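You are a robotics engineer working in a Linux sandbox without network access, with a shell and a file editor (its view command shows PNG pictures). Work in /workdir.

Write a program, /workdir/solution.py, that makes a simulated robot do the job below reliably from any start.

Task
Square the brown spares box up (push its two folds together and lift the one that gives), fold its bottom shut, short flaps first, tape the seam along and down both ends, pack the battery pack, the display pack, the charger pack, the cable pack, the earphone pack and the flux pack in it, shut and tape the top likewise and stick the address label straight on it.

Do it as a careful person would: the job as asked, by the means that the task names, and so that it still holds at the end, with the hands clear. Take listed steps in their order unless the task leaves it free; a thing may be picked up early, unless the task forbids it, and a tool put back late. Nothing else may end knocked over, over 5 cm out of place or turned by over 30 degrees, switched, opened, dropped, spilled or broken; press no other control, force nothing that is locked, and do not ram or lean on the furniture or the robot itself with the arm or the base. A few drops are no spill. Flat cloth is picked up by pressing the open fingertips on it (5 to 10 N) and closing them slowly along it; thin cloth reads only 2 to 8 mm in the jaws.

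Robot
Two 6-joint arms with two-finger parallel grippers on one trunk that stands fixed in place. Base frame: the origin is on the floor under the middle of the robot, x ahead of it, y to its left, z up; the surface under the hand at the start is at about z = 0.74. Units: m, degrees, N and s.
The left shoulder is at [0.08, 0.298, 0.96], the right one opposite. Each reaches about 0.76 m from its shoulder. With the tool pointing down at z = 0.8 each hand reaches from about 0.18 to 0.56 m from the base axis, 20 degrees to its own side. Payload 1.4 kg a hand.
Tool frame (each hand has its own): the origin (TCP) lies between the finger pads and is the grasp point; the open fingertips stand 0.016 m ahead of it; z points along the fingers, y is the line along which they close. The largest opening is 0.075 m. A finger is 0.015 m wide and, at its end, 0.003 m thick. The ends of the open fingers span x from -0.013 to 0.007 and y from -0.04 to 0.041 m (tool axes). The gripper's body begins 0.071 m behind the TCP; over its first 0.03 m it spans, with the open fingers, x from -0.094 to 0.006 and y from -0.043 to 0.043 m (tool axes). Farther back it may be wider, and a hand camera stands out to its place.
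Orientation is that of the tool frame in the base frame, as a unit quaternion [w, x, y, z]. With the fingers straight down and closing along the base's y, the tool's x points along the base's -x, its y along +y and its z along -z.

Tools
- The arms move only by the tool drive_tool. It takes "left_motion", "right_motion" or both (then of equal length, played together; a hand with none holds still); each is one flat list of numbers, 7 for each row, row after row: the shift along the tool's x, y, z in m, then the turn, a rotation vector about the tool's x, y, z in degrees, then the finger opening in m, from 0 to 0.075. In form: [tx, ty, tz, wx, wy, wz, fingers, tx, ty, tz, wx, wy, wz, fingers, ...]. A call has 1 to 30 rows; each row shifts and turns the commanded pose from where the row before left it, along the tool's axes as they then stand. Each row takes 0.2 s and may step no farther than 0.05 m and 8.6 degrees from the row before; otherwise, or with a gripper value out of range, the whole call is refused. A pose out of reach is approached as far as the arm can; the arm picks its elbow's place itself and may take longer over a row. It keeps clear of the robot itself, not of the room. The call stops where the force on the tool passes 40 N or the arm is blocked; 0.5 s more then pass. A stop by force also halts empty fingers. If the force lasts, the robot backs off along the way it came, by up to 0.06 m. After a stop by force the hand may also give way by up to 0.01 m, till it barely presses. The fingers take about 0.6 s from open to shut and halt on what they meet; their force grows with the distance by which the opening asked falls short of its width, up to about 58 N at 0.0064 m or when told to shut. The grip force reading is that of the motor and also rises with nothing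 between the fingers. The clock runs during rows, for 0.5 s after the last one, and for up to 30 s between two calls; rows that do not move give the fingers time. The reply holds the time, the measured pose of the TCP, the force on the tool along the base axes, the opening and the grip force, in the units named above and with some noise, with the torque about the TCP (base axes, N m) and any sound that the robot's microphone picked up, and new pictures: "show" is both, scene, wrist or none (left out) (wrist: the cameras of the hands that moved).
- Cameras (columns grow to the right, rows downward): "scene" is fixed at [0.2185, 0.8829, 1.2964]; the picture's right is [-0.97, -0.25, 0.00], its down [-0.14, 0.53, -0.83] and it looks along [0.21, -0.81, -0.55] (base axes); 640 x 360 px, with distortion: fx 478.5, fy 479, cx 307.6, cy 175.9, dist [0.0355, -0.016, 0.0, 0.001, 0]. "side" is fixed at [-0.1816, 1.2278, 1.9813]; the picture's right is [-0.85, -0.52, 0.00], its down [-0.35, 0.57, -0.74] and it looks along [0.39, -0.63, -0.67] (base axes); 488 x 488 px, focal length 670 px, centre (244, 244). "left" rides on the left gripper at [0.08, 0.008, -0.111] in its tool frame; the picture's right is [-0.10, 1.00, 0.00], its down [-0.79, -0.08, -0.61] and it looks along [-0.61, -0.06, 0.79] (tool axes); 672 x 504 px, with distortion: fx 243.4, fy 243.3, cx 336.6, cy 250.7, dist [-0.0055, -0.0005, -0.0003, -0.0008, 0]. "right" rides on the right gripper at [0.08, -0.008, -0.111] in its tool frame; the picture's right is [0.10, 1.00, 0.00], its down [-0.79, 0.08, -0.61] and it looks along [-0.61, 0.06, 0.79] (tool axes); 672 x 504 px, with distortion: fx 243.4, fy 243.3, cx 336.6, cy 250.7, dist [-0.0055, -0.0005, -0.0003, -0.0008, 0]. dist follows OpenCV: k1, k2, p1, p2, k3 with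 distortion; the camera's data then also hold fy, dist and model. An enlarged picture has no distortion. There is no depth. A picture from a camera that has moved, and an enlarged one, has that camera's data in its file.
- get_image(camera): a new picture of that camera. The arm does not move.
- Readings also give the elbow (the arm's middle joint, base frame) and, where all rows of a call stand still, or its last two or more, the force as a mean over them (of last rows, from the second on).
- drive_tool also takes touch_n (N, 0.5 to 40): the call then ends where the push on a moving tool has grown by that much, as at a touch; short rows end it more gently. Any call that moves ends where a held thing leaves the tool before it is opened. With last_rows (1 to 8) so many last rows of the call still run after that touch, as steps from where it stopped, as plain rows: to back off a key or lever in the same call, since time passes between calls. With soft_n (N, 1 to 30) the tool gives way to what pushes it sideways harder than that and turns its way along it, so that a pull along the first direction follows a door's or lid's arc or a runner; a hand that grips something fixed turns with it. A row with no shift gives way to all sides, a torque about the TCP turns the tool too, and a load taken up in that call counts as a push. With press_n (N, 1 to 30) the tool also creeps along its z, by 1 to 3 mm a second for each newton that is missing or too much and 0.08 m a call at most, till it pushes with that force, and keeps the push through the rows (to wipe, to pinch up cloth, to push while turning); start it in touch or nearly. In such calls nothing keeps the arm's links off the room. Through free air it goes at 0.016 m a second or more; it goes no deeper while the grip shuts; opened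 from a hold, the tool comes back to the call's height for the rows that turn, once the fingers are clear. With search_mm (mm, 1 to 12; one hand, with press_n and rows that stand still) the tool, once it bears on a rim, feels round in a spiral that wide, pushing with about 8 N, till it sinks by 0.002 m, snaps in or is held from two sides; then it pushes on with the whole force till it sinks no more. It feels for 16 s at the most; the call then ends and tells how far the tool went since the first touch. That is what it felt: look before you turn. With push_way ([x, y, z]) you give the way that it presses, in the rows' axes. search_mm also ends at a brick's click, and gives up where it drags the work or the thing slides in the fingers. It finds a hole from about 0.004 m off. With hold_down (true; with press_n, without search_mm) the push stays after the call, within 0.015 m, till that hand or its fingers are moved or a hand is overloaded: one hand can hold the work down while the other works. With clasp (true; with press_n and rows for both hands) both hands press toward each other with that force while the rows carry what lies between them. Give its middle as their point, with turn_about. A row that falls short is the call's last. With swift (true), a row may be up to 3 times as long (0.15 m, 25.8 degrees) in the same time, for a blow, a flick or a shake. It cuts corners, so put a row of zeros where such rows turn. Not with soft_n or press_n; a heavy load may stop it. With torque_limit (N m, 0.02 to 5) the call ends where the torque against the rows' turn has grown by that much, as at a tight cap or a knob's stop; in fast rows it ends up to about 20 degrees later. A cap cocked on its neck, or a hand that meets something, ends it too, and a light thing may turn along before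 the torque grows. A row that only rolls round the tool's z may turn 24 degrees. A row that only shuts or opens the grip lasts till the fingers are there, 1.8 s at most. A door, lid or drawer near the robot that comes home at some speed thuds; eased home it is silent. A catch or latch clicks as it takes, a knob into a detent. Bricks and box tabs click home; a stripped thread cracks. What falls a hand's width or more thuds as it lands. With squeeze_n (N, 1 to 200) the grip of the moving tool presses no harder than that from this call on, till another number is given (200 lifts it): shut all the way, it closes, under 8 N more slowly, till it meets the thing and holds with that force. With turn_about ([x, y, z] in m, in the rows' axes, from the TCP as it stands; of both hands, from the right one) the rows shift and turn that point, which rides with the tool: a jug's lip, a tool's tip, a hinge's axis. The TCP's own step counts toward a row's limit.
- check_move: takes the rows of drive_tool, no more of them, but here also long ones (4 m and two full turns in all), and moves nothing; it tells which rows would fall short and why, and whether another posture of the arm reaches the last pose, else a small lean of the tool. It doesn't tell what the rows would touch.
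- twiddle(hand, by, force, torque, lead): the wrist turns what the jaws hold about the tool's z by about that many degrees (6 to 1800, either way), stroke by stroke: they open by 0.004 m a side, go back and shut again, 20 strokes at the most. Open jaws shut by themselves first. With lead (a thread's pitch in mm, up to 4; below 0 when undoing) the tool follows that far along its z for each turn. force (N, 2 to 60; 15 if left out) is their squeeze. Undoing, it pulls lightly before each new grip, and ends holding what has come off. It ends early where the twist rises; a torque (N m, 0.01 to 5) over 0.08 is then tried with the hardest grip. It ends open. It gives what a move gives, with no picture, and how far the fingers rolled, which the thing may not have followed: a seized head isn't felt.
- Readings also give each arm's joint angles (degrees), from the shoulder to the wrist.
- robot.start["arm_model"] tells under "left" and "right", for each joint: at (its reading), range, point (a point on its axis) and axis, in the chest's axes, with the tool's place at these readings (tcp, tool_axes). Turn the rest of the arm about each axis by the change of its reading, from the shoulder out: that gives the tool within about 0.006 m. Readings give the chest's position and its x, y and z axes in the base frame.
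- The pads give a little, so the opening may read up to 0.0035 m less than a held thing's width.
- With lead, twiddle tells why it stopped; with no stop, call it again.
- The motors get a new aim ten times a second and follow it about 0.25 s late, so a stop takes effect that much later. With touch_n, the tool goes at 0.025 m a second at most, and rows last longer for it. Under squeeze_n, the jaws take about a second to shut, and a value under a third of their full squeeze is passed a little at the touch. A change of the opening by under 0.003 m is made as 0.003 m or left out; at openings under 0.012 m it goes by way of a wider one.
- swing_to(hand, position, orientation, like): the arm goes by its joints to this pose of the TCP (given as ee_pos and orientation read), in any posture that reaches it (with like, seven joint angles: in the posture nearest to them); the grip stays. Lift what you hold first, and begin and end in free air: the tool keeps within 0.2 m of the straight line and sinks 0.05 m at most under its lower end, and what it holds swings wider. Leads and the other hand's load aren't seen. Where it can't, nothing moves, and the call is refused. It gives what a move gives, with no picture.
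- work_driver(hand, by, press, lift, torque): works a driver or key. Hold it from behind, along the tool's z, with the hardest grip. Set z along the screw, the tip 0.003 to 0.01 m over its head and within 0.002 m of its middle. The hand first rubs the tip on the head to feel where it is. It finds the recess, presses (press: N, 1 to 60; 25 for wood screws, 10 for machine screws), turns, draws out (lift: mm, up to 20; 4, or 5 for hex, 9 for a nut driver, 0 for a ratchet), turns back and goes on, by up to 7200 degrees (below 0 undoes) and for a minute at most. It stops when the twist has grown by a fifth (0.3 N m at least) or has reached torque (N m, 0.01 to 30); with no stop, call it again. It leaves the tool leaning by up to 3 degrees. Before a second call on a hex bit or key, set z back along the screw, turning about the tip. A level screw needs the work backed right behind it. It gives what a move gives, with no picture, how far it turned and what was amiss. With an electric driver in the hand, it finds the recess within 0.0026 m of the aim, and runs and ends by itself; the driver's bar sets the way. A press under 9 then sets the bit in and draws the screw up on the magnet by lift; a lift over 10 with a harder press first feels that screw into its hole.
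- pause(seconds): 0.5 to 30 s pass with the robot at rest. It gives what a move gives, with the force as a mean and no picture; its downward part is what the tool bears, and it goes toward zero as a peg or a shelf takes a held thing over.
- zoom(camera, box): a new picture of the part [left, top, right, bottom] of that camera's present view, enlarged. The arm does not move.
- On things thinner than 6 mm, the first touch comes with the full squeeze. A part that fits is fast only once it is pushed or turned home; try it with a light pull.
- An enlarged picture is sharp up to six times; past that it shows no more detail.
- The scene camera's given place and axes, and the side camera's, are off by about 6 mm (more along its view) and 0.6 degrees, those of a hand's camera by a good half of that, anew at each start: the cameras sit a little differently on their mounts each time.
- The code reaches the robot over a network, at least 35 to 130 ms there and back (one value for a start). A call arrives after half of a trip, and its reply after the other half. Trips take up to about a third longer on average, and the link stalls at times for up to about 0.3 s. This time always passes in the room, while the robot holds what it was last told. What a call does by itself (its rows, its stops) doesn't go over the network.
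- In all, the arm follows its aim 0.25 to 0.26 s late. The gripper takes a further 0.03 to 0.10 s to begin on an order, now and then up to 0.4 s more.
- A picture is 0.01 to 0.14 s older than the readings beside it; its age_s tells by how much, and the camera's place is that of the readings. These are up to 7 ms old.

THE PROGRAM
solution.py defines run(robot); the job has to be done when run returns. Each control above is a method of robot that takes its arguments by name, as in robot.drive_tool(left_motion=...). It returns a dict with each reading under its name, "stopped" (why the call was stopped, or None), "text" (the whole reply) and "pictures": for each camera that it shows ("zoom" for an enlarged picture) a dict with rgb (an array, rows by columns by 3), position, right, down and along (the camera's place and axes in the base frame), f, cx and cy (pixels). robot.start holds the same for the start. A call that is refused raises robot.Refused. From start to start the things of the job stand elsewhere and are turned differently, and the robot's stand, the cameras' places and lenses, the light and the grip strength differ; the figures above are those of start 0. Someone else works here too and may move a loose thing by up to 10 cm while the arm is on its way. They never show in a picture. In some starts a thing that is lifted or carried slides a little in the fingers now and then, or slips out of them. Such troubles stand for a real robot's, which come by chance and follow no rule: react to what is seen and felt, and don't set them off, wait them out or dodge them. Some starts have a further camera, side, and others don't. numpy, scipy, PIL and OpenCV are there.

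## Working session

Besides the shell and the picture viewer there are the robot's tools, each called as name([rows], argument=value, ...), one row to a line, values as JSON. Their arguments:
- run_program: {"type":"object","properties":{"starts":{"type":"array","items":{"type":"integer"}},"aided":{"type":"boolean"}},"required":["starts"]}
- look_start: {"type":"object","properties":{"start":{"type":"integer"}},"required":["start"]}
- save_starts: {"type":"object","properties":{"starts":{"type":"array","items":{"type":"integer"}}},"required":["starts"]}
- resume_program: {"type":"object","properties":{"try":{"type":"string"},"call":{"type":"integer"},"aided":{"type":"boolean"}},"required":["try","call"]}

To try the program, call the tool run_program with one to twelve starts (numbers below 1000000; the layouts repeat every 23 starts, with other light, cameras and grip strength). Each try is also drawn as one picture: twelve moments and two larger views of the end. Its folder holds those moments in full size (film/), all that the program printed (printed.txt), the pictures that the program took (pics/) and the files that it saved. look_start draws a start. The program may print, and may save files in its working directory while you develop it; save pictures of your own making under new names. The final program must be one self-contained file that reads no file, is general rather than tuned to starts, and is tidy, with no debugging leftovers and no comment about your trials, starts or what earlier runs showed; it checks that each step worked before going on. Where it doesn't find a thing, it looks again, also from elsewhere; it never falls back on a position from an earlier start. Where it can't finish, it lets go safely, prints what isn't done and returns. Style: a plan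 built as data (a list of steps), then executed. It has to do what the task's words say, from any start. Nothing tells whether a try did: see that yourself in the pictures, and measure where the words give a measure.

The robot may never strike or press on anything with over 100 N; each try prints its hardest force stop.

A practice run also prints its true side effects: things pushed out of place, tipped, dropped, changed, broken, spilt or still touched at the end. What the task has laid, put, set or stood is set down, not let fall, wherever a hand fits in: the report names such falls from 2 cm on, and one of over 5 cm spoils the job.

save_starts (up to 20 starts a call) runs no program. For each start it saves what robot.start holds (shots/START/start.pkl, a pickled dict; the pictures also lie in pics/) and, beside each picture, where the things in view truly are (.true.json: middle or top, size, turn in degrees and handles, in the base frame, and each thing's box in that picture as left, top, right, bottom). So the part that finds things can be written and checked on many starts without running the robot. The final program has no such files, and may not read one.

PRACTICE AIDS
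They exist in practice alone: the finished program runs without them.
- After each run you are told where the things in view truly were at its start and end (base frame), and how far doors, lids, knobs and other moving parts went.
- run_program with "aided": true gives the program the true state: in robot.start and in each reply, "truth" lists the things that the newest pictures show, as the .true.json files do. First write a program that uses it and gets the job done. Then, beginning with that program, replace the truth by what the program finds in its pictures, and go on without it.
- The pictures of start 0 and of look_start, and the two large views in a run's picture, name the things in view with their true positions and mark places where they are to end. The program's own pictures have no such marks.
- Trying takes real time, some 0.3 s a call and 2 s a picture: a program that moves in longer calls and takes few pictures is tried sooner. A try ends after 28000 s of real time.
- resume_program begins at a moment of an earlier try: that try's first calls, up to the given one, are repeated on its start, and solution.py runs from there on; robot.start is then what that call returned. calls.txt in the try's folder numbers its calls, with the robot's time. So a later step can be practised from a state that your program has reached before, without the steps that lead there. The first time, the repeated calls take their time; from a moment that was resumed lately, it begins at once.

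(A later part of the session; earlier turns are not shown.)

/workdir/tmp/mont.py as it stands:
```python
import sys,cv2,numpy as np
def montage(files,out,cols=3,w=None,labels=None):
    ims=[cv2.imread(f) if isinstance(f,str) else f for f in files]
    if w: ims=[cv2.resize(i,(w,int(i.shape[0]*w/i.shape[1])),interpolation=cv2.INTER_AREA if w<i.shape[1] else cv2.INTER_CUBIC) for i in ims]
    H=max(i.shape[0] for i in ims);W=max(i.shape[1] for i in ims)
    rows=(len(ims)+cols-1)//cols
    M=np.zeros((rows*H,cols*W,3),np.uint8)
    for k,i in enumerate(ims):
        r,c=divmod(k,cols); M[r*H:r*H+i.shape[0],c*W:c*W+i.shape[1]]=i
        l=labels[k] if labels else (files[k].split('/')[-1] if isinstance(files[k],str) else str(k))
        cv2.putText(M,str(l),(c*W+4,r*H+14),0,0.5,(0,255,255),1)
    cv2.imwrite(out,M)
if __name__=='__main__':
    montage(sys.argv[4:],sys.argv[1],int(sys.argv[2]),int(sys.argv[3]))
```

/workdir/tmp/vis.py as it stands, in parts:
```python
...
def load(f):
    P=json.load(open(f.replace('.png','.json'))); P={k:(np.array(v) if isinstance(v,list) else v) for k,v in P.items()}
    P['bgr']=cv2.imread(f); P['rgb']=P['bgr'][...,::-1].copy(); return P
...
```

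View /workdir/tmp/m.png

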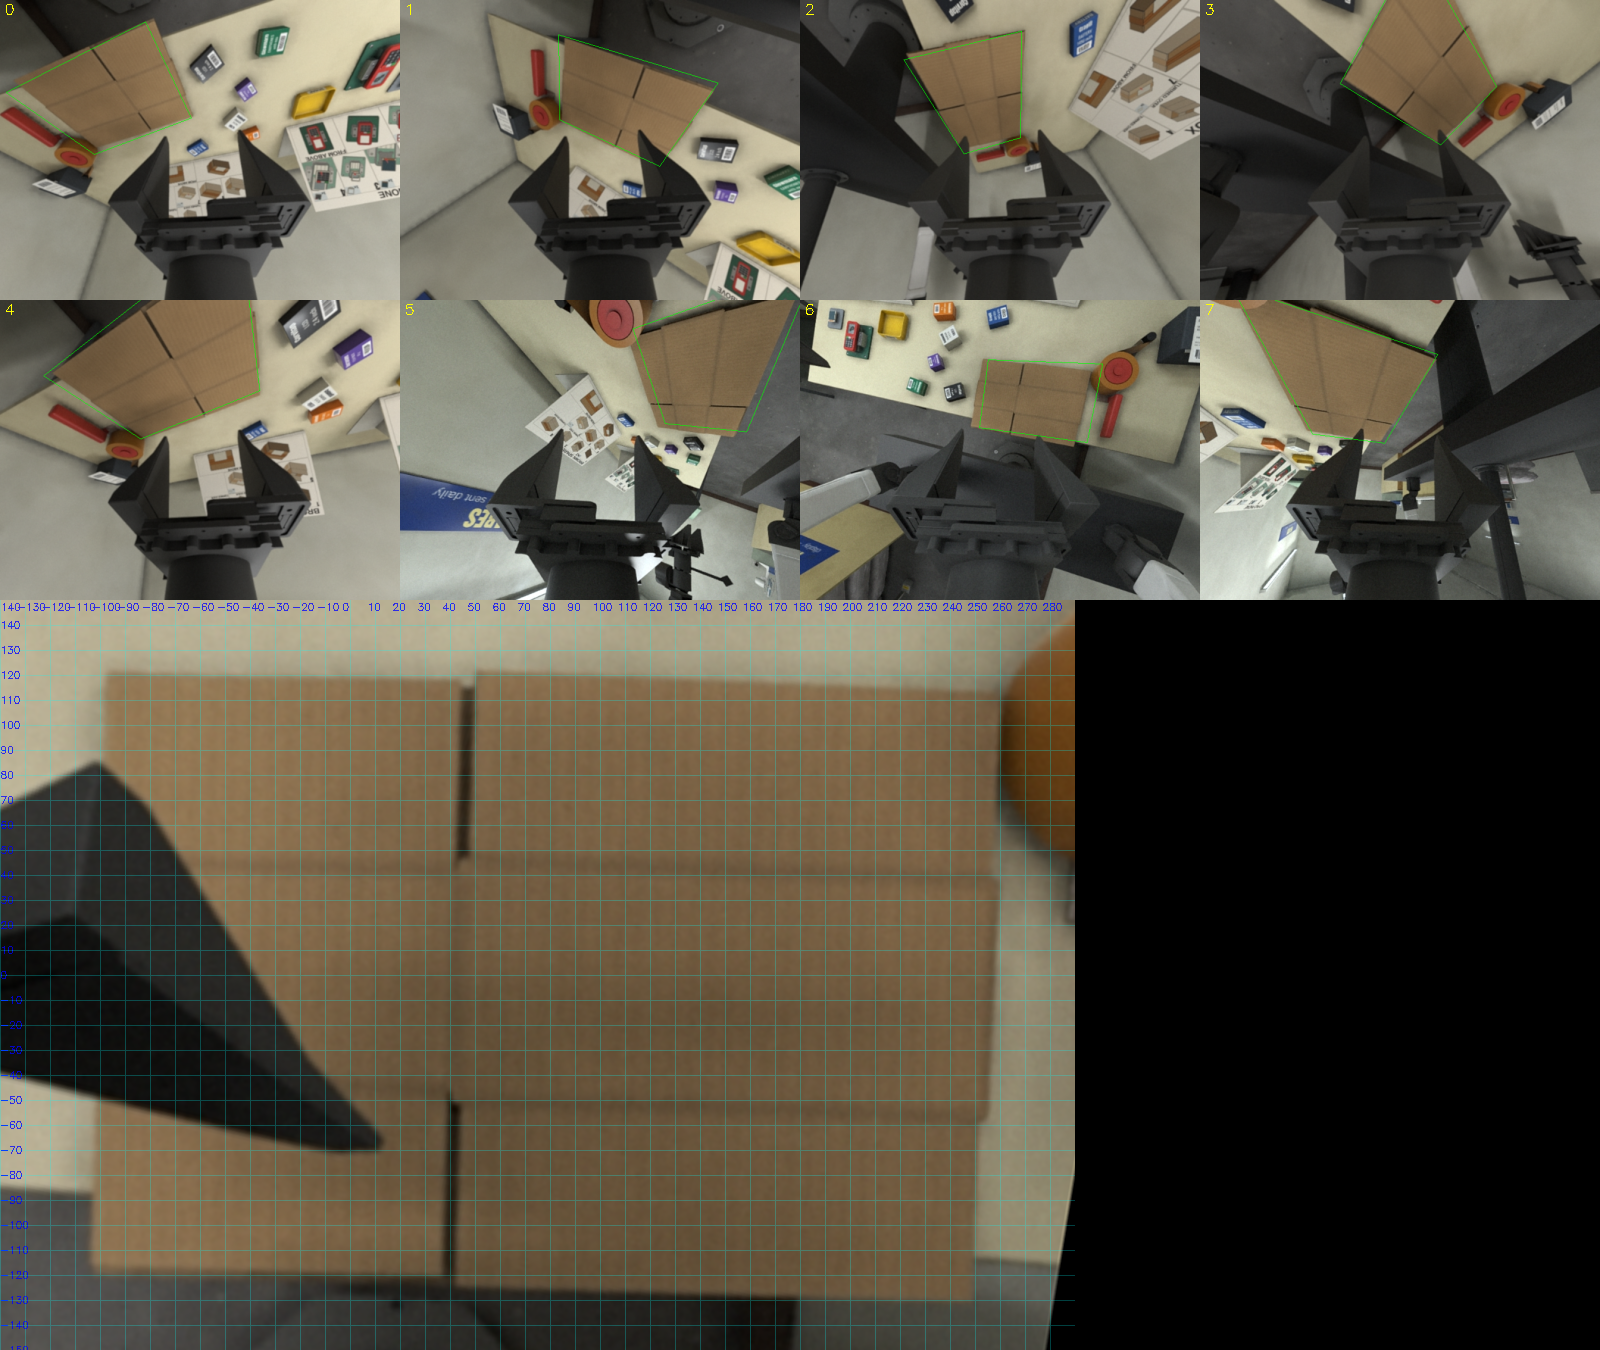

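```bash
cd /workdir && ls && cat mk.py && cat src/kin.py && cat src/ctl0.py
```

```text
exp
mk.py
mk.sh
pics
runs
shots
solution.py
src
start0
tmp
#!/usr/bin/env python3
"""mk.py [-r RUN CALL] files..."""
import sys,glob,json
a=sys.argv[1:]; res=None
if a[0]=='-r':
    d=[r for r in glob.glob('runs/*') if int(r.split('/')[1].split('_')[0])==int(a[1])][0]
    res=[s for s in map(json.loads,open(d+'/state.jsonl')) if s['n']==int(a[2])][-1]; a=a[3:]; print(d)
open('solution.py','w').write(f'RESUME={res!r}\n'+''.join(open(f).read() for f in a))
import numpy as np, cv2, json, pickle
from scipy.spatial.transform import Rotation as Rot
np.set_printoptions(suppress=True,precision=4,linewidth=220)
def V(*a): return np.array(a,float)
def unit(v): v=np.asarray(v,float); return v/np.linalg.norm(v)
def quat2R(q): return Rot.from_quat([q[1],q[2],q[3],q[0]]).as_matrix()
def expm(v): return cv2.Rodrigues(np.radians(np.asarray(v,float)))[0]
def rot(axis,deg): return expm(unit(axis)*deg)
def rvec(R): return np.degrees(Rot.from_matrix(R).as_rotvec())
def cross(a,b): return V(a[1]*b[2]-a[2]*b[1],a[2]*b[0]-a[0]*b[2],a[0]*b[1]-a[1]*b[0])
def frame(z,x):
    z=unit(z); x=np.array(x,float); x=unit(x-z*(x@z))
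    return np.column_stack([x,cross(z,x),z])
def az(a): return V(np.cos(np.radians(a)),np.sin(np.radians(a)),0)
def sind(a): return np.sin(np.radians(a))
def cosd(a): return np.cos(np.radians(a))
X,Y,Z=np.eye(3)
DOWN=frame(-Z,-X)
SIDE={'left':1.0,'right':-1.0}
LO=V(-148,-88,2,-88,2,-118); HI=V(173,118,175,88,178,118)
LINKS=[V(0.02,0,0),V(0,0,0.264),V(0.245,0,0.06),V(0.074,0,0),V(0,0,0),V(0.1663,0,-0.044)]
REST=V(0,0,90,0,90,0)
def chain(h,q):
    """joint points, joint axes and the tool pose for six joint readings"""
    s=-SIDE[h]; p=V(0.06,0.3*SIDE[h],0.96); R=np.eye(3); pts=[]; axes=[]
    for axis,a,link in zip((s*Z,Y,Y,Y,-s*Z,s*X),q-REST,LINKS):
        pts.append(p); axes.append(R@axis); R=R@expm(axis*a); p=p+R@link
    return np.array(pts),np.array(axes),p,R@np.array([[0,0,1],[0,1,0],[-1,0,0.]])
def fk(h,q): return chain(h,q)[2:]
def ik(h,p,R):
    """joint readings and the least margin to a limit in degrees (negative: out of reach)"""
    s=-SIDE[h]
    W=p-0.1663*R[:,2]-0.044*R[:,0]-V(0.06,0.3*SIDE[h],0.96)
    a=np.arctan2(W[1],W[0]); e=V(np.cos(a),np.sin(a),0); n=V(-e[1],e[0],0)
    z=R[:,2]; pitch=np.arctan2(-z[2],z@e); yaw=np.arcsin(np.clip(z@n,-1,1))
    r=np.hypot(W[0],W[1])-0.02-0.074*np.cos(pitch); v=W[2]+0.074*np.sin(pitch)
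    l1,l2=0.264,np.hypot(0.245,0.06); d=np.hypot(r,v)
    over=d-(l1+l2-0.002); d=np.clip(d,0.03,l1+l2-0.002)
    q2=np.pi/2-np.arctan2(v,r)-np.arccos(np.clip((l1*l1+d*d-l2*l2)/(2*l1*d),-1,1))
    q3=np.pi-np.arccos(np.clip((l1*l1+l2*l2-d*d)/(2*l1*l2),-1,1))+np.arctan2(0.06,0.245)
    q4=pitch-q2-(q3-np.pi/2)
    u=e*np.cos(pitch)-Z*np.sin(pitch); up=cross(u,n)
    roll=np.arctan2(-R[:,0]@cross(z,up),-R[:,0]@up)
    q=np.degrees([s*a,q2,q3,q4,np.pi/2-s*yaw,s*roll]); q[3]=(q[3]+180)%360-180
    return q,min((q-LO).min(),(HI-q).min(),-over*1000)
def six(q7): return np.delete(np.array(q7,float),2)
def torques(h,q,point,force):
    """joint torques of a force that acts on the tool at a point (tool frame)"""
    pts,axes,p,R=chain(h,q)
    return np.einsum('ij,ij->i',axes,np.cross(p+R@point-pts,force))
BAND=V(0.25,1.0,0.8,1.12,1.05,0.75)
STIFF=np.radians(1)*V(80,80,80,10,10,10)
TIP=V(0,0,0.016)
class B:
    def __init__(s,robot):
        s.r=robot; s.last=robot.start; s.T={}; s.n=0; s.pics=[]
        s.load={h:None for h in SIDE}
        if RESUME:
            st=RESUME; s.n=st['n']; s.g=st['g']; s.T=st['T']; s.fixed=st['fixed']; s.last=st['last']
            s.aim={h:np.array(q) for h,q in st['aim'].items()}; s.want={h:np.array(q) for h,q in st['want'].items()}
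            s.load={h:l and (l[0],np.array(l[1])) for h,l in st['load'].items()}
        else:
            s.fixed={c:{k:(v.tolist() if hasattr(v,'tolist') else v) for k,v in P.items() if k!='rgb'} for c,P in robot.start['pictures'].items()}
            s.aim={h:s.q(h) for h in SIDE}; s.want={h:s.q(h) for h in SIDE}; s.g={h:0.075 for h in SIDE}
        s.note(robot.start)
    def save(s):
        with open('state.jsonl','a') as f: f.write(json.dumps(dict(n=s.n,g=s.g,aim={h:q.tolist() for h,q in s.aim.items()},want={h:q.tolist() for h,q in s.want.items()},load={h:l and (l[0],l[1].tolist()) for h,l in s.load.items()},T=s.T,fixed=s.fixed,last={k:v for k,v in s.last.items() if k not in('pictures','text','truth','arm_model')}))+'\n')
    def note(s,r):
        for t in r.get('truth',[]) or []: s.T[t['name'].replace('brown spares ','')]=t
    def q(s,h): return ik(h,np.array(s.last[h+'_ee_pos']),quat2R(s.last[h+'_orientation']))[0]*0.5+0.5*six(s.last[h+'_joint angles'])
    def pose(s,h): return fk(h,s.q(h))
    def goal(s,h): return fk(h,s.want[h])
    def rep(s,tag,hs=('left','right')):
        for h in hs:
            p,R=s.pose(h); cp,cR=s.goal(h)
            print(f"[{s.n}] {tag} {h[0]} tip={(p+R@TIP).round(3)} e={((p-cp)*1000).round(0)} re={rvec(R@cR.T).round(0)} F={s.last[h+'_force']} g={s.last[h+'_grip_width']}")
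    def call(s,name,**a):
        s.n+=1; r=getattr(s.r,name)(**a); s.note(r)
        if 'left_ee_pos' in r: s.last=r
        if name!='zoom':
            ex=[l for l in r['text'].split('\n') if not l.startswith(('left','right','chest','clock','taken'))]
            if ex: print('   TEXT',ex)
        for c,P in (r.get('pictures') or {}).items():
            cam=a.get('camera',c)
            with open('shots.pkl','ab') as f: pickle.dump(dict(P,cam=cam,n=s.n,q={h:s.q(h) for h in SIDE},aim=dict(s.aim),g={h:s.last[h+'_grip_width'] for h in SIDE},truth=r.get('truth')),f)
        s.save()
        return r
    def zoom(s,cam,p,half):
        if cam in SIDE:
            t,R=s.pose(cam); sg=SIDE[cam]
            P=dict(position=t+R@V(0.08,0.008*sg,-0.111),right=R@V(-0.1*sg,1,0),down=R@V(-0.79,-0.08*sg,-0.61),along=R@V(-0.61,-0.06*sg,0.79),f=243.4,cx=336.6,cy=250.7); w,hh=672,504
        else: P={k:np.array(v) for k,v in s.fixed[cam].items()}; hh,w=(360,640) if cam=='scene' else (488,488)
        d=np.array(p)-P['position']; z=d@P['along']; u=P['cx']+P['f']*(d@P['right'])/z; v=P['cy']+P['f']*(d@P['down'])/z
        a=min(max(P['f']*half/z,w/12),w/2-1); b=a*hh/w
        u=np.clip(u,a,w-a); v=np.clip(v,b,hh-b)
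        return s.call('zoom',camera=cam,box=[int(u-a),int(v-b),int(u+a),int(v+b)])
    def move(s,step=0.03,turn=7,show=None,n=None,push={},**goals):
        N=1
        for h,(p,R,*g) in goals.items():
            p0,R0=s.goal(h)
            N=max(N,int(np.ceil(np.linalg.norm(np.array(p)-p0)/step)),int(np.ceil(np.linalg.norm(rvec(R0.T@R))/turn)))
        if n: N=n
        paths={}
        for h,(p,R,*g) in goals.items():
            p0,R0=s.goal(h); rv=rvec(R0.T@R)
            paths[h]=[(p0+(np.array(p)-p0)*k/N,R0@expm(rv*k/N),g[0] if g else s.g[h]) for k in range(1,N+1)]
        return s.play(paths,show,push)
    def play(s,paths,show=None,push={}):
        J={}
        for h,P in paths.items():
            sol=[ik(h,p,R) for p,R,*_ in P]; m=[x[1] for x in sol]
            if min(m)<0: print('   REACH',h,np.argmin(m),len(m),round(min(m)),sol[np.argmin(m)][0].round(0))
            J[h]=[(x[0],w[2],w[3] if len(w)>3 else push.get(h)) for x,w in zip(sol,P)]
        return s.joints(J,show)
    def swing(s,show=None,**goals):
        N=max(int(np.abs(q-s.want[h]).max()/6)+1 for h,q in goals.items())
        return s.joints({h:[(s.want[h]+(q-s.want[h])*k/N,s.g[h],None) for k in range(1,N+1)] for h,q in goals.items()},show)
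    def joints(s,J,show=None,**kw):
        A={}
        for h,P in J.items():
            at=s.q(h); lead=None; A[h]=[]
            for q,g,f in P:
                ff=np.zeros(6)
                if s.load[h]: ff+=torques(h,q,s.load[h][1],s.load[h][0]*Z)/STIFF
                if f is not None: ff+=torques(h,q,f[0],f[1])/STIFF
                go=np.abs(q-at)>0.08
                lead=np.where(go,BAND*0.95*np.sign(q-at),0 if lead is None else lead); at=np.where(go,q,at)
                A[h].append((np.clip(q+lead+ff,LO+0.3,HI-0.3),g))
            s.want[h]=P[-1][0]
        return s.send(A,show,**kw)
    def send(s,A,show=None,**kw):
        rows={h:[] for h in A}; aims={h:[] for h in A}; prev=dict(s.aim)
        for k in range(len(next(iter(A.values())))):
            m=1
            for h in A:
                (p0,R0),(p,R)=fk(h,prev[h]),fk(h,A[h][k][0])
                m=max(m,int(np.linalg.norm(p-p0)/0.045)+1,int(np.linalg.norm(rvec(R0.T@R))/8)+1)
            for h in A:
                q0=prev[h]
                for i in range(1,m+1):
                    q=q0+(A[h][k][0]-q0)*i/m; (p0,R0),(p,R)=fk(h,prev[h]),fk(h,q)
                    rows[h].append([*(R0.T@(p-p0)),*rvec(R0.T@R),A[h][k][1]]); aims[h].append(q); prev[h]=q
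        N=len(next(iter(rows.values())))
        for i in range(0,N,30):
            a=dict(kw)
            for h in A:
                a[h+'_motion']=[float(v) for r in rows[h][i:i+30] for v in r]; s.aim[h]=aims[h][i:i+30][-1]; s.g[h]=rows[h][i:i+30][-1][6]
            if show and i+30>=N: a['show']=show
            s.call('drive_tool',**a)
            if s.last['stopped']:
                print('   STOP',s.last['stopped'])
                for h in A: s.aim[h]=s.q(h); s.want[h]=s.q(h)
                s.save(); break
        return s.last
    def grip(s,h,g,show=None,**kw): return s.send({h:[(s.aim[h],g)]*2},show,**kw)
    def trim(s,*hs,show=None):
        """feeds the remaining joint errors back"""
        A={}
        for h in hs:
            e=s.want[h]-s.q(h); A[h]=[(s.aim[h]+e,s.g[h])]*2
        return s.send(A,show)
def tipP(t,R): return t-R@TIP,R
def boxrep(b,cam='scene'):
    old=b.T; b.T={}
    b.call('get_image',camera=cam); T=b.T; b.T={**old,**T}
    t=T.get('box',{}); print('   box',t.get('centre'),t.get('yaw'),t.get('tilt'),{''.join(w[0] for w in k.split()[1:]).upper():v['now'] for k,v in T.items() if 'now' in v})
ROLLER=V(0.1415,-0.0505,0)
def grasp(beta,gx=-0.07,flip=False):
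    z=V(sind(beta),0,-cosd(beta)); x=V(-cosd(beta),0,-sind(beta))
    return V(gx,-0.018,-0.009),frame(z,-x if flip else x)
def gunR(d,n):
    gx=-Z*cosd(n)+d*sind(n); gy=-Z*sind(n)-d*cosd(n)
    return np.column_stack([gx,gy,cross(gx,gy)])
def tool(G,roller,Rg): return roller+Rg@(G[0]-ROLLER),Rg@G[1]
```

```bash
cd /workdir && cat tmp/vis.py && cat tmp/m.py && cat exp/e5.py && cat exp/cal.py && cat exp/e3.py && ls runs tmp exp src
```

```text
exec(open('/workdir/src/kin.py').read())
def load(f):
    P=json.load(open(f.replace('.png','.json'))); P={k:(np.array(v) if isinstance(v,list) else v) for k,v in P.items()}
    P['bgr']=cv2.imread(f); P['rgb']=P['bgr'][...,::-1].copy(); return P
def proj(P,X):
    d=np.asarray(X)-P['position']; z=d@P['along']; x=d@P['right']/z; y=d@P['down']/z
    if 'dist' in P:
        k1,k2,p1,p2,k3=P['dist']; r2=x*x+y*y; k=1+k1*r2+k2*r2**2+k3*r2**3
        x,y=x*k+2*p1*x*y+p2*(r2+2*x*x),y*k+p1*(r2+2*y*y)+2*p2*x*y
    return np.stack([P['cx']+P['f']*x,P['cy']+P.get('fy',P['f'])*y],-1)
def rect(P,o,ex,ey,xr,yr,res=0.00025,grid=0.01):
    xs=np.arange(*xr,res); ys=np.arange(yr[1],yr[0],-res)
    G=o+xs[None,:,None]*ex+ys[:,None,None]*ey; uv=proj(P,G).astype(np.float32)
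    im=cv2.remap(P['bgr'],uv[...,0],uv[...,1],cv2.INTER_CUBIC)
    if grid:
        ov=im.copy()
        for x in np.arange(np.ceil(xr[0]/grid)*grid,xr[1],grid):
            u=int(round((x-xr[0])/res)); cv2.line(ov,(u,0),(u,9999),(255,255,0),1); cv2.putText(im,f'{x*1000:.0f}',(u-8,10),0,0.33,(255,0,0))
        for y in np.arange(np.ceil(yr[0]/grid)*grid,yr[1],grid):
            v=int(round((yr[1]-y)/res)); cv2.line(ov,(0,v),(9999,v),(255,255,0),1); cv2.putText(im,f'{y*1000:.0f}',(0,v+3),0,0.33,(255,0,0))
        im=cv2.addWeighted(im,0.75,ov,0.25,0)
    return im
import glob
def rundir(n,start=None):
    return [r for r in sorted(glob.glob('/workdir/runs/*')) if int(r.split('/')[-1].split('_')[0])==n and (start is None or r.endswith(f'start{start}'))][0]
def shots(n,start=None):
    out=[]
    with open(rundir(n,start)+'/shots.pkl','rb') as f:
        while True:
            try: out.append(pickle.load(f))
            except EOFError: break
    for P in out: P['bgr']=P['rgb'][...,::-1].copy()
    return out
import sys; sys.path.insert(0,'/workdir/tmp')
from mont import montage
#!/usr/bin/env python3
"""m.py RUN cols width [indices|all|name filters]: montage of a run's pictures (after the start's)"""
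import sys,glob,os
sys.path.insert(0,'/workdir/tmp')
from mont import montage
if os.path.exists('tmp/m.png'): os.remove('tmp/m.png')
run=sys.argv[1]
runs=sorted(glob.glob('runs/*'),key=lambda r:int(r.split('/')[1].split('_')[0]))
d=runs[int(run)] if run.startswith('-') else [r for r in runs if int(r.split('/')[1].split('_')[0])==int(run)][0]
F=[f for f in sorted(glob.glob(d+'/pics/*.png')) if not os.path.basename(f).startswith('000')]
sel=sys.argv[4:]
if sel and sel[0]=='film': 
    F=sorted(glob.glob(d+'/film/*.png')); sel=sel[1:]
elif sel and sel[0]=='own':
    F=sorted(f for f in glob.glob(d+'/*.png')+glob.glob(d+'/*.jpg') if 'film' not in f); sel=sel[1:]
out=[]
for s in sel or ['all']:
    if s=='all': out+=F
    elif ':' in s: a,b=s.split(':'); out+=F[int(a) if a else None:int(b) if b else None]
    elif s.lstrip('-').isdigit(): out.append(F[int(s)])
    else: out+=[f for f in F if s in os.path.basename(f)]
print(d,len(F),len(out))
montage(out,'tmp/m.png',int(sys.argv[2]),int(sys.argv[3]),[f'{F.index(f)}:{os.path.basename(f)[:-4]}' for f in out])
def run(robot):
    b=B(robot)
    t=b.T['box']; c=V(*t['centre']); c[2]=0.74; u=az(t['yaw']); v=np.cross(Z,u)
    RL=lambda a: frame(-Z*np.cos(np.radians(a))+u*np.sin(np.radians(a)),-v)
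    RR=lambda a: frame(-Z*np.cos(np.radians(a))-u*np.sin(np.radians(a)),-v)
    L=c-0.125*u; Rr=c+0.275*u
    b.move(left=(*tipP(L+0.06*Z,RL(14)),0),right=(*tipP(Rr+0.06*Z,RR(20)),0))
    b.move(left=tipP(L+0.015*Z,RL(14)),right=tipP(Rr+0.015*Z,RR(20)),step=0.01); b.rep('near')
    b.move(left=tipP(L-0.008*Z,RL(14)),right=tipP(Rr-0.006*Z,RR(20)),step=0.005); b.rep('down')
    L=c-0.105*u; Rr=c+0.25*u
    b.move(left=tipP(L-0.008*Z,RL(14)),right=tipP(Rr-0.004*Z,RR(20)),step=0.005); b.rep('push'); boxrep(b)
    for ths in([5,8,11,14,17,20],range(24,49,4),range(52,77,4),range(80,101,4)):
        PL=[];PR=[]
        for th in ths:
            a=np.radians(th); f=c+0.11*u+0.15*(np.cos(a)*u+np.sin(a)*Z)
            PR.append((*tipP(f-0.014*u-Z*(0.005+0.015*min(1,th/40)),RR(20+th*0.2)),0))
            PL.append((*tipP(L-0.008*Z,RL(14+max(0,th-40)*0.45)),0))
        b.play(dict(left=PL,right=PR)); b.rep(str(th)); boxrep(b)
    p,R=b.cmd['right']; b.move(right=(p+0.08*u,R),step=0.01); boxrep(b)
    b.move(right=(p+0.16*u+0.02*Z,R),step=0.01);b.call('pause',seconds=3); boxrep(b)
def run(robot):
    b=B(robot); rng=np.random.default_rng(1)
    t=b.T['box']; c=V(*t['centre']); u=az(t['yaw']); v=cross(Z,u)
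    pts=np.array([c+a*u+w*v for a in(-0.11,0.0,0.15,0.26) for w in(-0.125,0.125)]+[c-0.11*u,c+0.26*u])
    for h in SIDE:
        o='left' if h=='right' else 'right'; sg=SIDE[h]
        b.swing(**{o:V(-25,-10,95,80,90,0)})
        Q=[]
        while len(Q)<22:
            q=rng.uniform([10,-20,30,-30,45,-110],[85,70,140,86,135,110]); pp,_,p,R=chain(h,q)
            cam=p+R@V(0.08,0,-0.111)
            if not(0.87<p[2]<1.2 and 0.22<p[0]<0.55 and cam[2]>0.92 and cam[0]>0.2 and sg*p[1]>-0.15 and pp[3][2]>1.0): continue
            d=pts-cam; z=d@(R@V(-0.61,-0.06*sg,0.79)); x=d@(R@V(-0.1*sg,1,0))/z*243; y=d@(R@V(-0.79,-0.08*sg,-0.61))/z*243
            ok=(z>0)&(abs(x)<325)&(abs(y)<240)&((y<-20)|(abs(x)>165))
            if ok.sum()>=8: Q.append(q)
        while Q:
            k=int(np.argmin([np.abs(q-b.want[h]).sum() for q in Q])); q=Q.pop(k)
            b.swing(**{h:q}); e=b.q(h)-q; b.call('get_image',camera=h)
            if len(Q)%7==0: print(h,e.round(2),(b.q(h)-q).round(2))
        b.swing(**{h:V(-25,-10,95,80,90,0)})
    b.call('get_image',camera='scene')
def run(robot):
    b=B(robot); H='right'
    c=V(0.489,-0.195,0.769); Rg=rot(Z,7)
    G=grasp(0); p,R=c+Rg@G[0],Rg@G[1]
    b.move(right=(p+0.08*Z,R),left=(V(0.30,0.25,0.95),DOWN))
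    b.move(right=(p,R),step=0.01); b.settle(H,p,R,1); b.grip(H,0); b.rep('grip',[H])
    b.move(right=(p+0.12*Z,R))
    c=V(0.38,-0.24,0.769); Rg=rot(Z,-75); p,R=c+Rg@G[0],Rg@G[1]
    b.move(right=(p+0.12*Z,R)); b.move(right=(p+0.06*Z,R)); b.settle(H,p+0.03*Z,R,1); b.rep('hov',[H])
    b.move(right=(p,R),step=0.006); b.rep('down',[H]); b.grip(H,0.06)
    b.move(right=(p+0.09*Z,R),show='wrist')
    t=b.T['red tape gun']; c=V(*t['centre']); Rg=rot(Z,t['yaw'])
    G=grasp(0,-0.05,True); p,R=c+Rg@G[0],Rg@G[1]
    b.move(right=(p+0.09*Z,DOWN)); b.move(right=(p+0.09*Z,R))
    b.move(right=(p,R),step=0.01); b.settle(H,p,R,1); b.grip(H,0); b.rep('grip',[H])
    b.move(right=(p+0.16*Z,R)); b.rep('lift',[H])
    d=az(100); r0=V(0.56,-0.22,0.752)
    P=lambda r,n: tool(G,r,gunR(d,n))
    b.move(right=P(r0+0.12*Z,-40),left=(V(0.40,0.10,0.86),frame(V(0.3,-0.3,-0.6),-Z))); b.rep('up')
    b.settle(H,*P(r0+0.03*Z,-40),2); b.rep('hover',[H])
    o,O=b.off(H)
    def go(r,n,tag,**k):
        p,R=P(r,n); b.move(right=(p+o,O@R),step=0.008,turn=3,**k); b.rep(tag,[H])
        m,M=b.pose(H); Rg=M@G[1].T; print('     roller',m+Rg@(ROLLER-G[0]),'n',np.degrees(np.arctan2(-Rg[2,1],-Rg[2,0])).round(1),b.last['right_torque'])
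    go(r0,-40,'touch'); go(r0-0.03*Z,-40,'press'); b.zoom('scene',r0+0.04*d+0.04*Z,0.14); b.zoom('left',r0+0.04*d+0.04*Z,0.14)
    for s in(0.03,0.06,0.09): go(r0-0.03*Z+s*d,-40,'drag')
    b.zoom('scene',r0+0.04*d+0.04*Z,0.14); b.zoom('left',r0+0.04*d+0.04*Z,0.14)
    go(r0+0.03*Z+0.11*d,-40,'lift')
    b.zoom('scene',r0+0.04*d+0.04*Z,0.14); b.zoom('left',r0+0.04*d+0.04*Z,0.14)
exp:
cal.py
e1.py
e2.py
e3.py
e4.py
e5.py

runs:
003_start19
004_start12
005_start12
006_start12
007_start12
008_start12
009_start12
010_start16
011_start0
011_start13

src:
base0.py
ctl0.py
kin.py

tmp:
a.py
k.py
k2.py
m.png
m.py
m1.png
m2.png
mont.py
ov.py
vis.py
```

View /workdir/start0/pics/000_scene.png

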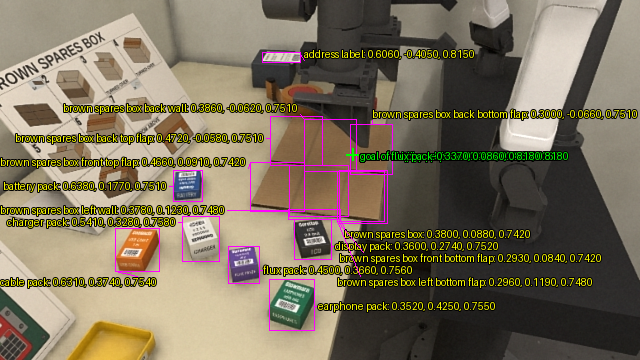

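```bash
cd /workdir && python3 -c "
import json,glob
T=json.load(open(sorted(glob.glob('shots/0/**/*scene*.true.json',recursive=True))[0]))
T=T if isinstance(T,list) else T.get('things',T)
for t in T: print(t)
"; cat runs/010_start16/printed.txt | tail -30; python3 - <<'E'
import json,glob
for s in range(23):
    D={}
    for f in glob.glob(f'/workdir/shots/{s}/**/*.true.json',recursive=True):
        T=json.load(open(f)); T=T if isinstance(T,list) else T.get('things',T)
        for t in T: D[t['name']]=t
    b=D['brown spares box']; g=D.get('red tape gun',{}); l=D.get('address label',{})
    print(s,'box',b['centre'][:2],b['yaw'],'gun',g.get('centre',[0,0])[:2],g.get('yaw'),'lab',l.get('centre',[0,0])[:2],l.get('yaw'))
E
```

```text
{'name': 'brown spares box', 'centre': [0.38, 0.088, 0.742], 'size': [0.22, 0.096, 0.004], 'yaw': -88.0, 'tilt': 0, 'foot_top_z': [0.74, 0.743], 'box': [288, 209, 340, 219]}
{'name': 'battery pack', 'centre': [0.638, 0.177, 0.751], 'size': [0.05, 0.07, 0.022], 'yaw': 23.0, 'tilt': 0, 'foot_top_z': [0.74, 0.762], 'box': [173, 170, 202, 201]}
{'name': 'brown spares box inside', 'top': [0.337, 0.086, 0.818], 'size': [0.208, 0.138], 'yaw': -88.0}
{'name': 'display pack', 'centre': [0.36, 0.274, 0.752], 'size': [0.05, 0.068, 0.024], 'yaw': -154.0, 'tilt': 0, 'foot_top_z': [0.74, 0.764], 'box': [294, 219, 331, 259]}
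{'name': 'charger pack', 'centre': [0.541, 0.328, 0.758], 'size': [0.046, 0.06, 0.036], 'yaw': 38.0, 'tilt': 0, 'foot_top_z': [0.74, 0.776], 'box': [182, 216, 219, 261]}
{'name': 'cable pack', 'centre': [0.631, 0.374, 0.754], 'size': [0.042, 0.072, 0.028], 'yaw': -170.0, 'tilt': 0, 'foot_top_z': [0.74, 0.768], 'box': [115, 228, 159, 271]}
{'name': 'earphone pack', 'centre': [0.352, 0.425, 0.755], 'size': [0.048, 0.056, 0.03], 'yaw': 172.0, 'tilt': 0, 'foot_top_z': [0.74, 0.77], 'box': [269, 279, 314, 330]}
{'name': 'flux pack', 'centre': [0.45, 0.366, 0.756], 'size': [0.042, 0.042, 0.032], 'yaw': -152.0, 'tilt': 0, 'foot_top_z': [0.74, 0.772], 'box': [228, 246, 259, 283]}
{'name': 'address label', 'centre': [0.606, -0.405, 0.815], 'size': [0.076, 0.114, 0.0], 'yaw': -83.0, 'tilt': 0, 'foot_top_z': [0.814, 0.816], 'box': [262, 52, 300, 62]}
{'name': 'brown spares box back bottom flap', 'centre': [0.3, -0.066, 0.751], 'handles': [[0.271, -0.103, 0.751]], 'moves': 'turns', 'axis': [0.04, -1.0, 0.0], 'pivot': [0.338, -0.064, 0.751], 'now': 0.0, 'shut_open': [90.0, 0.0], 'box': [350, 124, 392, 174]}
{'name': 'brown spares box back wall', 'centre': [0.386, -0.062, 0.751], 'moves': 'turns', 'axis': [-1.0, -0.04, 0.0], 'pivot': [0.39, -0.172, 0.749], 'now': 178.0, 'shut_open': [90.0, 0.0], 'box': [304, 119, 356, 171]}
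{'name': 'brown spares box front bottom flap', 'centre': [0.293, 0.084, 0.742], 'handles': [[0.262, 0.119, 0.742]], 'moves': 'turns', 'axis': [-0.04, 1.0, 0.0], 'pivot': [0.331, 0.086, 0.742], 'now': 0.0, 'shut_open': [90.0, 0.0], 'box': [339, 170, 387, 223]}
{'name': 'brown spares box left bottom flap', 'centre': [0.296, 0.119, 0.748], 'handles': [[0.267, 0.094, 0.749]], 'moves': 'turns', 'axis': [0.04, -1.0, 0.03], 'pivot': [0.334, 0.121, 0.748], 'now': 0.0, 'shut_open': [90.0, 0.0], 'box': [337, 171, 384, 221]}
{'name': 'brown spares box left wall', 'centre': [0.378, 0.123, 0.748], 'moves': 'turns', 'axis': [-1.0, -0.04, 0.0], 'pivot': [0.381, 0.048, 0.749], 'now': 2.0, 'shut_open': [90.0, 0.0], 'box': [289, 165, 348, 216]}
{'name': 'brown spares box back top flap', 'centre': [0.472, -0.058, 0.751], 'handles': [[0.502, -0.057, 0.751]], 'moves': 'turns', 'axis': [-0.04, 1.0, 0.0], 'pivot': [0.434, -0.06, 0.751], 'now': 0.0, 'shut_open': [90.0, 0.0], 'box': [270, 116, 322, 165]}
{'name': 'brown spares box front top flap', 'centre': [0.466, 0.091, 0.742], 'handles': [[0.495, 0.093, 0.742]], 'moves': 'turns', 'axis': [0.04, -1.0, 0.0], 'pivot': [0.428, 0.09, 0.742], 'now': 0.0, 'shut_open': [90.0, 0.0], 'box': [250, 162, 304, 211]}
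[2] near t=5.1 l p=[0.342 0.169 0.778] e=[3. 2. 7.] re=[ 1. -1. -0.] F=[0.1, 0.6, 2.3] g=0.0 
[2] near t=5.1 r p=[ 0.343 -0.243  0.776] e=[ 3. -1.  5.] re=[-1. -0. -0.] F=[-0.4, 0.1, 1.0] g=0.0 
[3] down t=6.7 l p=[0.344 0.169 0.755] e=[4. 2. 7.] re=[ 1. -1. -0.] F=[0.3, 0.1, 5.2] g=0.0 
[3] down t=6.7 r p=[ 0.344 -0.243  0.756] e=[ 4. -1.  7.] re=[-1. -0. -0.] F=[0.9, -1.5, 4.1] g=0.0 
[4] push t=8.6 l p=[0.344 0.166 0.755] e=[ 4. 19.  7.] re=[ 3. -1. -0.] F=[-1.8, 6.6, 6.7] g=0.0 
[4] push t=8.6 r p=[ 0.344 -0.24   0.756] e=[  4. -23.   5.] re=[-4. -0.  0.] F=[0.2, -10.1, 10.4] g=0.0 
   TEXT ['taken']
   box [0.34, 0.038, 0.742] -90.0 0 {'LW': 2.0, 'LTF': 0.0, 'BWk': 178.0, 'LBF': 0.0, 'FTF': 0.0, 'BTFk': 0.0}
[6] 20 t=10.5 l p=[0.344 0.166 0.755] e=[ 4. 19.  7.] re=[ 3. -1. -0.] F=[-1.9, 7.0, 8.2] g=0.0 
[6] 20 t=10.5 r p=[ 0.339 -0.21   0.785] e=[-1. -4. -8.] re=[-1.  0.  0.] F=[0.4, 0.0, -2.3] g=0.0 
   TEXT ['taken']
   box [0.339, 0.05, 0.742] -90.0 0 {'LW': 2.0, 'LTF': 0.0, 'BWk': 178.0, 'LBF': 0.0, 'BBFk': 0.0, 'FTF': 0.0, 'BTFk': 0.0}
[8] 48 t=12.6 l p=[0.344 0.166 0.755] e=[ 4. 19.  8.] re=[ 5. -1.  1.] F=[1.6, 5.6, 9.0] g=0.0 
[8] 48 t=12.6 r p=[ 0.335 -0.171  0.837] e=[-5. -4. -9.] re=[-1.  0.  0.] F=[0.1, -1.3, -2.7] g=0.0 
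   TEXT ['taken']
   box [0.339, 0.05, 0.742] -90.0 0 {'LW': 2.0, 'BWk': 178.0, 'LTF': 0.0, 'LBF': 0.0, 'BBFk': 0.0, 'BTFk': 0.0, 'FTF': 0.0}
[10] 76 t=14.7 l p=[0.344 0.17  0.754] e=[ 4. 19.  8.] re=[5. 0. 1.] F=[0.7, 6.3, 10.2] g=0.0 
[10] 76 t=14.7 r p=[ 0.333 -0.11   0.869] e=[-7. -7. -9.] re=[-2.  2.  0.] F=[0.2, 0.0, -1.7] g=0.0 
   TEXT ['taken']
   box [0.339, 0.05, 0.742] -90.0 0 {'LW': 2.0, 'LTF': 0.0, 'BWk': 178.0, 'LBF': 0.0, 'BBFk': 0.0, 'FTF': 0.0, 'BTFk': 0.0}
[12] 100 t=16.6 l p=[0.345 0.167 0.751] e=[ 5. 13.  7.] re=[3. 0. 2.] F=[-1.1, 8.3, 10.7] g=0.0 
[12] 100 t=16.6 r p=[ 0.335 -0.049  0.88 ] e=[-5. -6.  0.] re=[-1. -0.  0.] F=[-3.7, -2.0, 1.0] g=0.0 
   TEXT ['taken']
   box [0.339, 0.048, 0.742] -90.0 0 {'LW': 2.0, 'LTF': 0.0, 'LBF': 0.0, 'BWk': 178.0, 'FTF': 0.0, 'FBF': 0.0, 'BBFk': 0.0}
   TEXT ['taken']
   box [0.339, 0.045, 0.742] -90.0 0 {'LW': 2.0, 'LTF': 0.0, 'BWk': 178.0, 'LBF': 0.0, 'FTF': 0.0, 'BBFk': 0.0, 'BTFk': 0.0}
   TEXT ['taken']
   box [0.339, 0.045, 0.742] -90.0 0 {'LW': 2.0, 'LTF': 0.0, 'LBF': 0.0, 'FTF': 0.0, 'FBF': 0.0, 'BWk': 178.0, 'BBFk': 0.0}
0 box [0.38, 0.088] -88.0 gun [0, 0] None lab [0.606, -0.405] -83.0
1 box [0.335, 0.049] -59.0 gun [0, 0] None lab [0.488, -0.451] -92.0
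2 box [0.46, 0.017] -59.0 gun [0, 0] None lab [0.71, -0.43] -81.0
3 box [0.339, 0.038] -88.0 gun [0, 0] None lab [0.495, -0.447] -90.0
4 box [0.382, 0.133] -104.0 gun [0, 0] None lab [0.613, -0.255] -118.0
5 box [0.396, 0.024] -79.0 gun [0, 0] None lab [0.593, -0.452] -92.0
6 box [0.329, 0.084] -84.0 gun [0, 0] None lab [0.579, -0.451] -86.0
7 box [0.36, 0.105] -90.0 gun [0, 0] None lab [0.495, -0.397] -90.0
8 box [0.319, 0.105] -85.0 gun [0, 0] None lab [0.555, -0.403] -92.0
9 box [0.521, 0.133] -98.0 gun [0.514, -0.197] 1.0 lab [0.657, -0.348] -91.0
10 box [0.411, 0.144] -104.0 gun [0, 0] None lab [0.483, -0.401] -95.0
11 box [0.432, 0.141] -84.0 gun [0, 0] None lab [0.673, -0.353] -82.0
12 box [0.317, 0.166] -85.0 gun [0.489, -0.195] 7.0 lab [0.509, -0.354] -93.0
13 box [0.46, 0.155] -90.0 gun [0, 0] None lab [0.595, -0.347] -90.0
14 box [0.488, 0.125] -71.0 gun [0, 0] None lab [0.717, -0.316] -119.0
15 box [0.291, 0.045] -82.0 gun [0, 0] None lab [0.622, -0.381] -114.0
16 box [0.34, 0.038] -90.0 gun [0, 0] None lab [0.569, -0.453] -94.0
17 box [0.321, 0.142] -90.0 gun [0, 0] None lab [0.473, -0.356] -89.0
18 box [0.331, 0.179] -78.0 gun [0, 0] None lab [0.548, -0.346] -91.0
19 box [0.457, 0.088] -102.0 gun [0, 0] None lab [0.623, -0.401] -93.0Traceback (most recent call last):
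  File "<stdin>", line 7, in <module>
KeyError: 'brown spares box'
```

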